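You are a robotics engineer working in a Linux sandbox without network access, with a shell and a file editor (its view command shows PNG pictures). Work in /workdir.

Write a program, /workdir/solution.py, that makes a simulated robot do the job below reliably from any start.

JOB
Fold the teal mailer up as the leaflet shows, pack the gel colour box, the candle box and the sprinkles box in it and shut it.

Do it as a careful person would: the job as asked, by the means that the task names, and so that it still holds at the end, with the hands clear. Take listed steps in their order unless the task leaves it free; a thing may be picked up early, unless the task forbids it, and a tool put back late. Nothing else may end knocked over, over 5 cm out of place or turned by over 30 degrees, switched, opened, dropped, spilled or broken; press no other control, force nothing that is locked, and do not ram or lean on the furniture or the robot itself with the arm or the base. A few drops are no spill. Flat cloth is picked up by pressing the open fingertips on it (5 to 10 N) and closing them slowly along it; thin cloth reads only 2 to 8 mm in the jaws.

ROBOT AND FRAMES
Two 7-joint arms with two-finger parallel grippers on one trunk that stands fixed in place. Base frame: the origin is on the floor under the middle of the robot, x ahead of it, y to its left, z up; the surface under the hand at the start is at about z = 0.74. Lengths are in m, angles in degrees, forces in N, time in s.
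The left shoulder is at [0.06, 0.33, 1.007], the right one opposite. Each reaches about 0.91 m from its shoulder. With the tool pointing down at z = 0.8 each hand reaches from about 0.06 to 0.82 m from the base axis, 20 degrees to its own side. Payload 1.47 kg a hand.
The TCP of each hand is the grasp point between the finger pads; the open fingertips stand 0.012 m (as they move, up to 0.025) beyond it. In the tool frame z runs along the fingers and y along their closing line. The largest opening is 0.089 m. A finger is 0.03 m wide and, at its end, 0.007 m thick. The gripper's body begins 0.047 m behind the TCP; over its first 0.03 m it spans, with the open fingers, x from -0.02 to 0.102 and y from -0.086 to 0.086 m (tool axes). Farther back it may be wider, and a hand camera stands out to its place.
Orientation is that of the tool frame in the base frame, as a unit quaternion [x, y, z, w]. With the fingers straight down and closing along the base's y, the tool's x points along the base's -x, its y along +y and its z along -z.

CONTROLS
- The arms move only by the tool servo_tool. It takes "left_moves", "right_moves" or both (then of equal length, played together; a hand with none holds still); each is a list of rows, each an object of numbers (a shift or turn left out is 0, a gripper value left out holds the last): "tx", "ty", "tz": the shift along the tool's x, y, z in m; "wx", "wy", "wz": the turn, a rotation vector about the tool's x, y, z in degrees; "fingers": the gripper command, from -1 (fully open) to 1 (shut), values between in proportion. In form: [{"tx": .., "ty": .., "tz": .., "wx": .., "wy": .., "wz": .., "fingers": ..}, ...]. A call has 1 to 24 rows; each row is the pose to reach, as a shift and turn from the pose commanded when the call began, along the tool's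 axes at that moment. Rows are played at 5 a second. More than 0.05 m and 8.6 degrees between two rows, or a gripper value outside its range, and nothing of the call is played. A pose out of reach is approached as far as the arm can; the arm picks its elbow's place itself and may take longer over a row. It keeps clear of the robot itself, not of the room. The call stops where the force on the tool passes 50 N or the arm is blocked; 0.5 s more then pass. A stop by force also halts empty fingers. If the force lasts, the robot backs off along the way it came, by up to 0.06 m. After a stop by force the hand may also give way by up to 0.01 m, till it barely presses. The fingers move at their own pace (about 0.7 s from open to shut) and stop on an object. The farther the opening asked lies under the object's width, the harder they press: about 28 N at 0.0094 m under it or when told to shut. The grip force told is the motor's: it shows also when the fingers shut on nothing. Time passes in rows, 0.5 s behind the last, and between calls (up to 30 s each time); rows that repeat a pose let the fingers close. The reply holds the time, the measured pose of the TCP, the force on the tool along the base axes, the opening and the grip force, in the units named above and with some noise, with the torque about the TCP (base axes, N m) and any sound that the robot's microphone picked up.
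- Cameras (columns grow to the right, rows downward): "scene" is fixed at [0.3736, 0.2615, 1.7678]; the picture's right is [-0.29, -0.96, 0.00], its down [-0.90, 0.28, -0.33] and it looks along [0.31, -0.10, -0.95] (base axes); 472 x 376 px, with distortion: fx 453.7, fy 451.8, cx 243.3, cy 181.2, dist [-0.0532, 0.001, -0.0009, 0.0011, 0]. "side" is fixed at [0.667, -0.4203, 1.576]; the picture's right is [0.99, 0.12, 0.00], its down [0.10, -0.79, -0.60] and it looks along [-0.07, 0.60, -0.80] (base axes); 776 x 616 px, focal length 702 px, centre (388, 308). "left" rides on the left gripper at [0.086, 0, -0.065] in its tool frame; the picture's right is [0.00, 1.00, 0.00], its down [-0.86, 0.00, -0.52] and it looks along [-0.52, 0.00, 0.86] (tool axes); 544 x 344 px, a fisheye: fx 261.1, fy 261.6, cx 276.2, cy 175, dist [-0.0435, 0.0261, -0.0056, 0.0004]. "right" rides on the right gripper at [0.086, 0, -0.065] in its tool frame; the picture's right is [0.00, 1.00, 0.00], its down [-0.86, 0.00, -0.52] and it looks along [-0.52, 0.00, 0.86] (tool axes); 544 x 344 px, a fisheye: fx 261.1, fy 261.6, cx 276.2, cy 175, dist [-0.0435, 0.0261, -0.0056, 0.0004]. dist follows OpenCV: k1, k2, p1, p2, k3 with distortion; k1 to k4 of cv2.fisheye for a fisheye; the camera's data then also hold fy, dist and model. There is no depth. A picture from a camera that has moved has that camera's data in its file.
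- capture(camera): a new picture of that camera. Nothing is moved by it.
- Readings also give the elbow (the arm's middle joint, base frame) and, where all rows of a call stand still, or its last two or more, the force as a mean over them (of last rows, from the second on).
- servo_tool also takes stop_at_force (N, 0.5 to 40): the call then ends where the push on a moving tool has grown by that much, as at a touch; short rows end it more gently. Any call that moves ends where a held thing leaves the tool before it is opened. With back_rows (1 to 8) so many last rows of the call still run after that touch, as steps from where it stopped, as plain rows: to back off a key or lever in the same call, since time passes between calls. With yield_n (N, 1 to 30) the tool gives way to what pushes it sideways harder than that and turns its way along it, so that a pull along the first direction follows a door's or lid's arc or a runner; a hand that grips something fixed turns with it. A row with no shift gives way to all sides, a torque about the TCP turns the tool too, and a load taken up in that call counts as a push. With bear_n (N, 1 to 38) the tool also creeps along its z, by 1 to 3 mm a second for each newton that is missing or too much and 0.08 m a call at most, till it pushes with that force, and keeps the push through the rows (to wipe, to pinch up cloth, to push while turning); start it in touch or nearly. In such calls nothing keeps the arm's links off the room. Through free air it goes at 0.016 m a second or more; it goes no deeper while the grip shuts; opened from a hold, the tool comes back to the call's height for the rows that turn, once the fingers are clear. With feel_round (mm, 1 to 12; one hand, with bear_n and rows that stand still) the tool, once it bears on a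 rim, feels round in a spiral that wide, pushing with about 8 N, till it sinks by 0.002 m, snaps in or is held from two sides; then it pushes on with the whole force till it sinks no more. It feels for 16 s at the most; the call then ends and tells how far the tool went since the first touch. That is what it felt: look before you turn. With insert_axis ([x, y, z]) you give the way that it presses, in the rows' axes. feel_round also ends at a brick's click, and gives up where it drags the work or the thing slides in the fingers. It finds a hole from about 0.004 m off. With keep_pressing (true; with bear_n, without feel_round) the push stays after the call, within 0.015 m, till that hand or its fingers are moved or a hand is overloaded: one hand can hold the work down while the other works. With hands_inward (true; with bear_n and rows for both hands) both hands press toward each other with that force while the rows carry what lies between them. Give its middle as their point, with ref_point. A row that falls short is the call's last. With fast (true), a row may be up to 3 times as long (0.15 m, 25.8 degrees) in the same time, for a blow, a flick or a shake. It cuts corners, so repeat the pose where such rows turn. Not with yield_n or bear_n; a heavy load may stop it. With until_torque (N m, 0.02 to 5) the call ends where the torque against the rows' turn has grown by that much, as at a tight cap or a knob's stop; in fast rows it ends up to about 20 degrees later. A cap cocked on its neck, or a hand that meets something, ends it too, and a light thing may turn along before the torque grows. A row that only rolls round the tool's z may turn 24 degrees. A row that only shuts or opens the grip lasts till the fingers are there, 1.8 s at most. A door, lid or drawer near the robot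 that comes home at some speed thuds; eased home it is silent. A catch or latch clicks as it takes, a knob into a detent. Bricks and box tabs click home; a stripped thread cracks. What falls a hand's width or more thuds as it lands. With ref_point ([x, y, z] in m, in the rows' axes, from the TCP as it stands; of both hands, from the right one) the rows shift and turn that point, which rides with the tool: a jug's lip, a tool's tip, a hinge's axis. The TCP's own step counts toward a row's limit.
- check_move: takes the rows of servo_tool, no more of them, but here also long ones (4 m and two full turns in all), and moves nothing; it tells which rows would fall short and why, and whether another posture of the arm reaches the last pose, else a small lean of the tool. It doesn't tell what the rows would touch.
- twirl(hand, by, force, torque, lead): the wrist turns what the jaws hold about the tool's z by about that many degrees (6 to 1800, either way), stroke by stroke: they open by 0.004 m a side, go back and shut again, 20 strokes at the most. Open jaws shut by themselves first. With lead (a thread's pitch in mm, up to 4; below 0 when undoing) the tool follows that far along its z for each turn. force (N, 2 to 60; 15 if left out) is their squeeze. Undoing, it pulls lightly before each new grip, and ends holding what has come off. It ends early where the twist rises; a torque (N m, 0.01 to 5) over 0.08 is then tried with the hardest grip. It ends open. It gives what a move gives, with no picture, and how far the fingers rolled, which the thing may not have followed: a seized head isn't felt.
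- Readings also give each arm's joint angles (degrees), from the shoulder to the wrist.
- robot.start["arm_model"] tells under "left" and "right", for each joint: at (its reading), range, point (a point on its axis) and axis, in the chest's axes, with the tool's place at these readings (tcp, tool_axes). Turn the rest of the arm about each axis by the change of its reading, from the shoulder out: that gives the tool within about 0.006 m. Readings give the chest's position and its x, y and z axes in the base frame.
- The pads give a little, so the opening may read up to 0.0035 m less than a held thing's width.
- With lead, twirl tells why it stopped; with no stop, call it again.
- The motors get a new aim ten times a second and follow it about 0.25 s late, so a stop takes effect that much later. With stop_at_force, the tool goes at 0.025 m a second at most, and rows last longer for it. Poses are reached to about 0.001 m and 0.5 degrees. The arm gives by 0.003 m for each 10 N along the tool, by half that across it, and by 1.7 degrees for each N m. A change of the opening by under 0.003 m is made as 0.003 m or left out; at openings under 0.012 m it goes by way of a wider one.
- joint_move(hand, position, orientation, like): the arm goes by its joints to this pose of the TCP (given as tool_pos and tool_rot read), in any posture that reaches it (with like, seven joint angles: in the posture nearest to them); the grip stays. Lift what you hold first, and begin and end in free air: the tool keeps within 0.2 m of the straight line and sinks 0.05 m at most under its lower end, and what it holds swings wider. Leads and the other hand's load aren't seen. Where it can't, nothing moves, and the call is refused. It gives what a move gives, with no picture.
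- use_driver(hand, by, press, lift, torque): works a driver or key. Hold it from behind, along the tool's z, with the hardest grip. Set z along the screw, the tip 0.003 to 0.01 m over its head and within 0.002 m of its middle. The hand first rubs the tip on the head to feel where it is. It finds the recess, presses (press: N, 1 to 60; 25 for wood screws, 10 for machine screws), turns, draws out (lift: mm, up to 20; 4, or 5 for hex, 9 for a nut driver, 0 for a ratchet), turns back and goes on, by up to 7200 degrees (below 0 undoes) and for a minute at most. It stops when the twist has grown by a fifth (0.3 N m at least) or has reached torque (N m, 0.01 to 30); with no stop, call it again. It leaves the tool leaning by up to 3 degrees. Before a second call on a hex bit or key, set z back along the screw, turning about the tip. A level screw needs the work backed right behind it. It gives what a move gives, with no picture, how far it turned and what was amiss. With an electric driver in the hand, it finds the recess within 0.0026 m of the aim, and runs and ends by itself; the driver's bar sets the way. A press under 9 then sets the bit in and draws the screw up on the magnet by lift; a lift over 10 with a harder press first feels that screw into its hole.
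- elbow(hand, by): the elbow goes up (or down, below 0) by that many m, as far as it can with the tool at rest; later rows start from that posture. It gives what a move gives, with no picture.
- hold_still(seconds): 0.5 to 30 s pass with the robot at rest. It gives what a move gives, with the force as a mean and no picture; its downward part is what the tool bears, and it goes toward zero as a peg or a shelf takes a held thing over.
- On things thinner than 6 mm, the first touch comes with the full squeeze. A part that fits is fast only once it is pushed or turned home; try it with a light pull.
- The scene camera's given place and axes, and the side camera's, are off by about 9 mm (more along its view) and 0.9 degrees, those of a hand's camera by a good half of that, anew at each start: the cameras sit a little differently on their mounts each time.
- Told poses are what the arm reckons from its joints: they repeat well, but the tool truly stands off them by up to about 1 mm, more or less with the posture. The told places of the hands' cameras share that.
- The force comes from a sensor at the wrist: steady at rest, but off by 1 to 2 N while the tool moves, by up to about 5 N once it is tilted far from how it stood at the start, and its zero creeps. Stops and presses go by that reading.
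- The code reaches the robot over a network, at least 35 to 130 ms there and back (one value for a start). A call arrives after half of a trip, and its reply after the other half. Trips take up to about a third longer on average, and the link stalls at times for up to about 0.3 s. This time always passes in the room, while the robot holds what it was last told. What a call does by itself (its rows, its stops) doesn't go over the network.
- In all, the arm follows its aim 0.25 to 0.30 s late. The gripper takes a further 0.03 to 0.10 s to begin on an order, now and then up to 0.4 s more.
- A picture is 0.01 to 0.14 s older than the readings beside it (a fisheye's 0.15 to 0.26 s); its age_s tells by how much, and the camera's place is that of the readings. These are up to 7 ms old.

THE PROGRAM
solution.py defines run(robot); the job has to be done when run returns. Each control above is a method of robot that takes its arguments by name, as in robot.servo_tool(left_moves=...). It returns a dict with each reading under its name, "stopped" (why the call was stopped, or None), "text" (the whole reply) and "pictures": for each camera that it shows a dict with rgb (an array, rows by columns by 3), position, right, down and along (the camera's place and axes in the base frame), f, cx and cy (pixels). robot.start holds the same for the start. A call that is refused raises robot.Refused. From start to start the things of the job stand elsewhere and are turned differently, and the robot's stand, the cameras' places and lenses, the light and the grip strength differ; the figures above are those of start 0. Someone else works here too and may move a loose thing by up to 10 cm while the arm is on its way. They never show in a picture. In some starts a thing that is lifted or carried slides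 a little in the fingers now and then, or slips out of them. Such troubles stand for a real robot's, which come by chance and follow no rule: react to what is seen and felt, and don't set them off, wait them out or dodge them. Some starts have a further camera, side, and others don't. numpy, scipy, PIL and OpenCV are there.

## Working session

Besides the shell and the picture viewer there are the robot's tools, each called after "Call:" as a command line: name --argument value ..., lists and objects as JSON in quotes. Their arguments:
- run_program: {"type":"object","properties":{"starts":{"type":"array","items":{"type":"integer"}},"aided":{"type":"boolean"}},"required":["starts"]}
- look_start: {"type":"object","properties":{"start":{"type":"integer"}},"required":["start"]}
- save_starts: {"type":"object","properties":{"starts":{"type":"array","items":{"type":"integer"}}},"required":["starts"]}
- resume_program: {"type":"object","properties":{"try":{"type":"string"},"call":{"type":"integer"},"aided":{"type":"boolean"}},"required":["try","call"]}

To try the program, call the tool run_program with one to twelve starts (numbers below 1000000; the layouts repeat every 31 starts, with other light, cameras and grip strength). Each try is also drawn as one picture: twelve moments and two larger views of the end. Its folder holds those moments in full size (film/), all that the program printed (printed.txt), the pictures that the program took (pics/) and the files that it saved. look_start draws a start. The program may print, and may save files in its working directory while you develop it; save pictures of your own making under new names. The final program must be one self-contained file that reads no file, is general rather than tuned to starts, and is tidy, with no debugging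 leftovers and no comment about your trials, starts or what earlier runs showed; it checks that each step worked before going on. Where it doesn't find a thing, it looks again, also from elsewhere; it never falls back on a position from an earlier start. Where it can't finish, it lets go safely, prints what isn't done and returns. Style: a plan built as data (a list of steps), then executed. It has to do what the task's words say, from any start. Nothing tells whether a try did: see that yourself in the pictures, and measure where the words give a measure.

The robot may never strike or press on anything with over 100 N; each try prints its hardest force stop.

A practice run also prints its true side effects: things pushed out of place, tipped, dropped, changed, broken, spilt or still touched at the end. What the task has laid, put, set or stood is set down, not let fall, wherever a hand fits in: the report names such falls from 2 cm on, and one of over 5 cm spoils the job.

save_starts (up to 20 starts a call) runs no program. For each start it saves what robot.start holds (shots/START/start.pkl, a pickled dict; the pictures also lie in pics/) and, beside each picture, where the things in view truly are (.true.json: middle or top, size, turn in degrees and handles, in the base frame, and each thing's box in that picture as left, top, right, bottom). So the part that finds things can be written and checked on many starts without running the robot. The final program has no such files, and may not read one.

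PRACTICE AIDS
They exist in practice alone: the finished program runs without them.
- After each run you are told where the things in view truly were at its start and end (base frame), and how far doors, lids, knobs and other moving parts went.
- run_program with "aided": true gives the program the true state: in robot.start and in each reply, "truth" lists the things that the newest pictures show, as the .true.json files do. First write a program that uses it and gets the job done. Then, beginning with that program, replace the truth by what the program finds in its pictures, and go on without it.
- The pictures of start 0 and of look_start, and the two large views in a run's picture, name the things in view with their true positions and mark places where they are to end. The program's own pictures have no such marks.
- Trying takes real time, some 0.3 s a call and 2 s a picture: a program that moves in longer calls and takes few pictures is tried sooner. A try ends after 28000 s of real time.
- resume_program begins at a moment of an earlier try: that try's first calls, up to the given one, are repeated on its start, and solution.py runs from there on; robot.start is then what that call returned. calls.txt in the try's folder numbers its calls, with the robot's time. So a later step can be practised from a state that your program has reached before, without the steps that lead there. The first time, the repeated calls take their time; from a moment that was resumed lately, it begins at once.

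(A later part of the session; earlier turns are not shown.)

```bash
cd /workdir/runs; sed -n '6,22p' 021_start0/log.txt | cut -c1-150; sed -n '6,19p' 021_start7/log.txt| cut -c1-150; sed -n '6,70p' 021_start14/log.txt | grep '^#' | cut -c1-150
```

```text
#4 t9 J make_handle:3   L 0,0,0 R 0,0,0
#5 t13 hold:4   L -1,0,0 R 0,0,0
#6 t15 bear_down:3   L 0,0,0 R 0,1,10
#7 t16 bear_down:8   L 0,0,1 R 0,1,15
#8 t16 bear_down:8   L 0,0,0 R 0,0,17
#9 t18 pry_side:8   L 0,0,0 R 0,0,17
#10 t19 pry_side:11   L 0,0,2 R 0,1,17
#11 t20 pry_side:11   L 0,0,4 R 0,1,17
#12 t21 pry_side:15   L -5,1,3 R 0,0,17
#13 t22 pry_side:15   L -6,1,3 R 0,0,17
#14 t25 pry_side:20 m575,278,741/-98/0 liw=3 lwt=8 L -1,0,1 R 2,0,18
#15 t26 pry_side:21   L 0,0,0 R 2,0,18
#16 t29 take_handle:6 m576,261,741/-98/0 liw=19 lwt=21 L -10,-1,7 R 4,0,18
#17 t30 take_handle:7  liw=55 lwt=4 L -18,-6,25 R 4,1,18
width 1.1 23.6
    liw=55 lwt=4
== drag after call 18
#4 t9 J make_handle:3   L 0,0,0 R 0,0,0
#5 t13 hold:4   L 0,0,0 R 0,0,0
#6 t15 bear_down:3   L 0,0,0 R 1,0,13
#7 t16 bear_down:8   L 0,0,0 R 1,0,16
#8 t17 bear_down:8   L 0,0,0 R 0,-1,18
#9 t18 pry_side:8   L -1,0,0 R 1,-2,19
#10 t19 pry_side:11   L -1,-2,5 R 1,-1,18
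#11 t21 pry_side:15   L -7,-1,2 R 1,-1,18
#12 t24 pry_side:20  liw=2 lwt=8 L 0,0,0 R 1,-1,18
#13 t26 pry_side:21   L 0,0,0 R 1,-2,19
#14 t29 take_handle:6 m464,222,741/-73/0 liw=4 lwt=10 L 0,0,0 R 8,-3,20
#15 t31 take_handle:7   L 0,0,0 R 8,-2,20
width 0.0 22.3
    liw=4 lwt=10
#4 t9 J make_handle:3   L 0,0,0 R -1,0,0
#5 t12 hold:4   L 0,0,0 R 0,0,0
#6 t14 bear_down:3   L 0,0,0 R 1,-1,9
#7 t15 bear_down:8   L 0,0,0 R 1,-1,16
#8 t16 pry_side:8   L 0,0,0 R 1,-1,16
#9 t17 pry_side:11   L 0,-1,2 R 1,-1,16
#10 t18 pry_side:11   L 0,-1,4 R 1,-1,16
#11 t20 pry_side:15   L -5,0,4 R 1,-1,16
#12 t20 pry_side:15   L -8,0,4 R 1,-2,16
#13 t23 pry_side:20 m506,129,741/-86/0 liw=3 lwt=19 L 0,0,0 R 2,-2,16
#14 t25 pry_side:21   L 0,0,0 R 2,-2,17
#15 t27 take_handle:6 m508,121,741/-86/0 liw=11 low=6 lwt=42 L -1,0,0 R 4,-2,18
#16 t29 take_handle:7 m508,125,741/-87/0 liw=29 lwt=58 low=0 L 6,0,1 R 1,-1,16
#18 t31 drag:1 m508,131,741/-86/0 liw=28 lwt=61 L 0,-1,2 R 0,0,0
#19 t32 drag:4 m492,140,742/-90/0  L 1,0,2 R 0,0,0
#21 t35 lift_tail:2 m488,141,767/-90/13 fw=4 liw=25 low=4 lwt=60 L 0,0,1 R 1,1,0
#22 t36 lift_tail:4 m488,141,766/-90/13  L 0,0,1 R 1,1,0
#23 t37 lift_tail:5 m489,141,755/-90/6 fw=2 lfe=4 low=7 lwt=62 rlw=4 L 0,0,0 R 1,1,-1
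#24 t40 lift_tail:6 m492,134,759/-89/6 lfe=2 liw=13 lwt=33 rlw=3 low=0 L 0,0,0 R 1,1,0
#26 t43 hold:4 m492,136,759/-89/6 fw=0 L 0,0,0 R 1,1,-1
#27 t45 bear_down:3 m493,136,749/-88/7 bw=3 fw=7 rlw=6 lfe=0 L -1,-1,21 R 1,1,-1
#28 t48 kink_front:4 m454,135,802/-88/66 bw=8 fw=66 l=4 rlw=7 L -1,-1,21 R 1,2,0
#29 t50 kink_front:5 m483,136,777/-88/32 bw=2 fw=31 l=2 rlw=3 L -1,-1,22 R 2,2,-1
#30 t52 kink_front:6 m481,138,777/-89/31 fw=30 rlw=2 L 0,0,0 R 2,1,-1
#31 t54 kink_front:7 m481,146,750/-89/6  L 0,0,0 R 2,1,0
#33 t55 hold:4 m480,147,750/-89/6  L 0,0,0 R 1,1,-1
#34 t57 bear_down:3 m481,147,742/-89/0 bw=8 l=4 rlw=12 L -1,1,16 R 2,1,-2
#35 t58 bear_down:8 m481,147,741/-89/0 bw=9 L -2,1,23 R 2,1,-2
#36 t60 raise_back:5  bw=8 rlw=22 L -1,0,23 R 1,2,0
#37 t62 raise_back:6   L -1,0,24 R 1,1,0
#38 t63 raise_back:7   L -1,1,23 R 1,1,0
#39 t65 raise_back:8  l=-2 L -1,0,24 R 1,2,0
#40 t66 raise_back:9   L -1,0,23 R 1,1,0
#41 t97 W raise_back:10   L -1,0,24 R 1,1,0
#42 t98 raise_back:11   L -1,0,24 R 1,1,0
#43 t101 raise_back:12   L -1,0,24 R 1,1,0
#45 t102 hold:4 m480,148,749/-89/7 liw=12 L 0,0,0 R 1,1,0
#46 t104 bear_down:3 m479,148,741/-89/0  L 0,-3,23 R 1,2,0
#47 t108 raise_front:5   L 0,-3,23 R 0,0,0
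#48 t111 raise_front:8 m486,148,741/-87/0 bw=9 fw=85 L 0,0,22 R 0,-3,-2
#49 t113 raise_front:9 m504,154,741/-77/0 bw=10 fw=100 L -3,6,18 R 3,-9,8
#50 t143 W raise_front:10 m506,155,741/-76/0  L -3,5,18 R 1,-5,4
#51 t146 raise_front:11  fw=57 l=0 L -3,4,19 R 0,0,0
#53 t148 fold_ear:11  bw=6 L -2,5,19 R 6,-3,10
#54 t151 fold_ear:14 m504,154,741/-76/0 bw=7 L -3,3,20 R 1,0,-1
#55 t157 W fold_ear:15   L -3,3,20 R 1,-1,0
#56 t159 fold_ear:16   L -3,3,20 R 0,0,0
#58 t161 fold_ear:13 m505,155,741/-76/0 fw=53 rfe=-2 L -3,3,19 R 2,-7,8
#59 t163 fold_ear:14 m510,159,741/-72/0 bw=8 lwt=32 rfe=140 L -5,2,21 R 1,0,0
#60 t169 W fold_ear:15   L -5,2,21 R 1,0,0
```

```bash
cd /workdir/dev; ls -t *.py | head -4; cat x2.py | head -70; cat ../runs/019_start45/log.txt | cut -c1-170 | head -50
```

```text
top2.py
x2.py
base.py
x1.py

def circ(r,angs,extra=0): return [(r*(1-np.cos(np.radians(a)))+extra*a/45,r*np.sin(np.radians(a))) for a in angs]
def run(robot):
    j=s=Job(robot);f=round(robot.start['pictures']['scene']['f']);rig=j.rig
    try:
        if f==342:
            j.shove();R=tool(-Z+0.9*Y,Y)
            rig.jump('right',*s.P([50,-150,100],R,0))
            j.hold('left',(-60,25),tool(-Z+0.4*X,-X),20)
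            def arc(a,r=58):
                a=np.radians(a);return s.P([50,-66.5-r*np.cos(a)-1.5*np.sin(a),1.5+r*np.sin(a)-1.5*np.cos(a)],R,0,x=15 if a<2.4 else -15)
            s.go('under',right=[s.P([50,-145,20],R,0,x=15),s.P([50,-145,-20],R,0,x=15),arc(-22)],step=0.02);a0=-22
            for a in (60,120,50,140,60,140,140,60,160,70,174,70):
                if a==a0: j.wait(8);continue
                j.see();s.go('fw %d'%a,right=[arc(b) for b in np.linspace(a0,a,int(abs(a-a0)/12)+2)[1:]]);a0=a
            j.wait(8)
        if f==367:
            j.hold('right',(60,0),tool(-Z,Y+X),10)
            A=j.pry('left',[-250,0,0],X,Y,[[(0.4,3),(1.2,8),(2.5,14),(4.7,22),(8,31),(12,41),(17,50)],[(24,58),(32,64),(42,68)],[(52,69),(62,69)]],4.5)
            j.go('off',left=[A(55,80),A(-8,80)]);j.see();j.go('low',left=A(-8,5))
            j.go('sweep',left=[A(10,8),A(22,20),A(36,30),A(52,36),A(68,38)])
            j.go('pinch',left=[A(68,38,w) for w in (70,50,30,15,3,0,0,0)],right=j.up('right',[0,0,80]));print(rig.last['left_grip_width'])
            j.drag('left',(0.45,0.13),-90);j.go(right=j.up('right',[100,0,80]))
            j.swing('left',[0,-134,0],X,(12,),'tilt');rig.pic('side');print({n[12:]:t.get('centre') for n,t in rig.T.items() if 'mailer' in n})
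        if f==416:
            j.hold('left',(-50,-35),tool(-Z+0.4*X,-X),16,-4*Y)
            for i,N in enumerate((7,10,13,10)):
                j.pry('right',[70,-134.3,0],Y,X,[circ(68,(2,5,9,14,20,27,35))],N,jump=i==0)
                if j.ang('front wall')>10: break
                j.see();j.trim('left',16,-4*Y)
        if f==350:
            j.hold('right',(40,40),tool(-Z,Y+X),14)
            for i,N in enumerate((4,6,6)):
                j.pry('left',[-156,215,0],X,Y,[[(0.3,3),(0.8,8),(1.5,14)],[(2.5,22),(4,32),(6,42)]],N,jump=i==0)
                if j.ang('back wall')>3: break
                j.see()
        if f==484:
            for i,(Fz,pz) in enumerate(((10,-3),(20,-7))):
                R0=tool(-Z,X);sd=1 if R0[:,1]@Y>0 else -1
                B=lambda a,w,z=pz:s.P([50,-50,3+z],rot(X,a)@R0,w,sd)
                if i==0: rig.jump('right',*B(2,89,100))
                j.go(right=[B(2,89,60),B(2,89,8)]);j.go('dn',right=B(1.8,89),step=0.004)
                j.go('close',right=[B(1.8,w) for w in (85,82,82)]);print(rig.last['right_grip_width'],rig.last['right_grasp_force'])
                j.go('arc',right=[B(-a,w) for a,w in ((0,82),(-3,82),(-7,82),(-12,79),(-18,79),(-25,79))]);print(rig.last['right_grip_width'],rig.last['right_grasp_force'])
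                if j.ang('front wall')>10: break
                j.see()
    except (Abort,robot.Refused) as e: print('abort',e)
    rig.pic('side')
abort it found no way there; nothing moved
```

```bash
cd /workdir/dev; grep -n "def pry" -A32 base.py | cut -c1-220; ls ../runs; for r in 015 016 017 018; do for d in ../runs/${r}_*; do echo $d; grep -i -E "pry|lift|feed|touch|arc" $d/log.txt | cut -c1-190 | head -8; done; done 2>/dev/null | head -90
```

```text
52:    def pry(s,h,edge,inw,cam,path,N,jump=True,pitch=2.5):
53-        edge=np.array(edge,float);R=rot(np.cross(inw,Z),pitch)@tool(-Z,cam);sd=-1 if R[:,1]@inw>0 else 1
54-        A=lambda d,z,w=89:s.P(edge+d*inw+z*Z,R,w,sd)
55-        if jump: s.rig.jump(h,*A(-8,100))
56-        else: s.go(**{h:A(-8,60)})
57-        s.go(**{h:A(-5,8)});s.tare(h)
58-        z=-0.5;s.go(step=0.004,**{h:A(-5,z)})
59-        for i in range(5):
60-            if s.F(h)[2]>1.3: break
61-            z-=0.7;s.go(**{h:A(-5,z)})
62-        d=1.5
63-        for i in range(6):
64-            s.go('push %.1f %.1f'%(d,z),step=0.003,**{h:A(d,z)});f=-s.F(h)@inw
65-            if f>N-1: break
66-            d+=np.clip((N-f)*0.4,0.7,2)
67-        for part in path: s.go('arc',**{h:[A(d+a,z+0.7+b) for a,b in part]})
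68-        return A
003_start14
004_start14
005_start14
006_start14
007_start14
008_start14
009_start14
010_start14
011_start14
012_start14
013_start14
013_start30
015_start107
015_start14
015_start45
015_start76
016_start107
016_start14
016_start45
016_start76
017_start107
017_start14
017_start45
017_start76
018_start14
018_start45
019_start107
019_start138
019_start14
019_start45
019_start76
020_start0
020_start14
021_start0
021_start14
021_start7
../runs/015_start107
../runs/015_start14
../runs/015_start45
../runs/015_start76
../runs/016_start107
#8 t15 arc | m [507 127 741] -86.0 0 | liw=12 low=9 lwt=12 | FL [-5.2 -0.   1.5] FR [ 1.8 -0.8  6.8]
../runs/016_start14
#8 t15 arc | m [507 125 741] -86.0 0 | liw=11 low=9 lwt=12 | FL [-3.9  0.4  0.7] FR [ 0.7 -0.4  5.8]
../runs/016_start45
#8 t17 arc | m [507 126 741] -86.0 0 | liw=11 low=10 lwt=12 | FL [-4.2 -1.3  0.9] FR [ 2.2 -1.1  7.1]
../runs/016_start76
#8 t17 arc | m [507 125 741] -86.0 0 | liw=11 low=9 lwt=11 | FL [-3.9  0.8  0.1] FR [ 1.  -0.8  6.5]
../runs/017_start107
#6 t16 arc | m [507 130 741] -87.0 0 | llw=1 | FL [-0.1  0.1 -0.2] FR [ 2.4 -2.  10.5]
../runs/017_start14
../runs/017_start45
../runs/017_start76
#6 t16 arc | m [508 128 741] -86.0 0 | liw=7 low=6 lwt=8 | FL [-2.1  1.  -2. ] FR [ 2.4 -0.8  9.1]
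../runs/018_start14
../runs/018_start45
```

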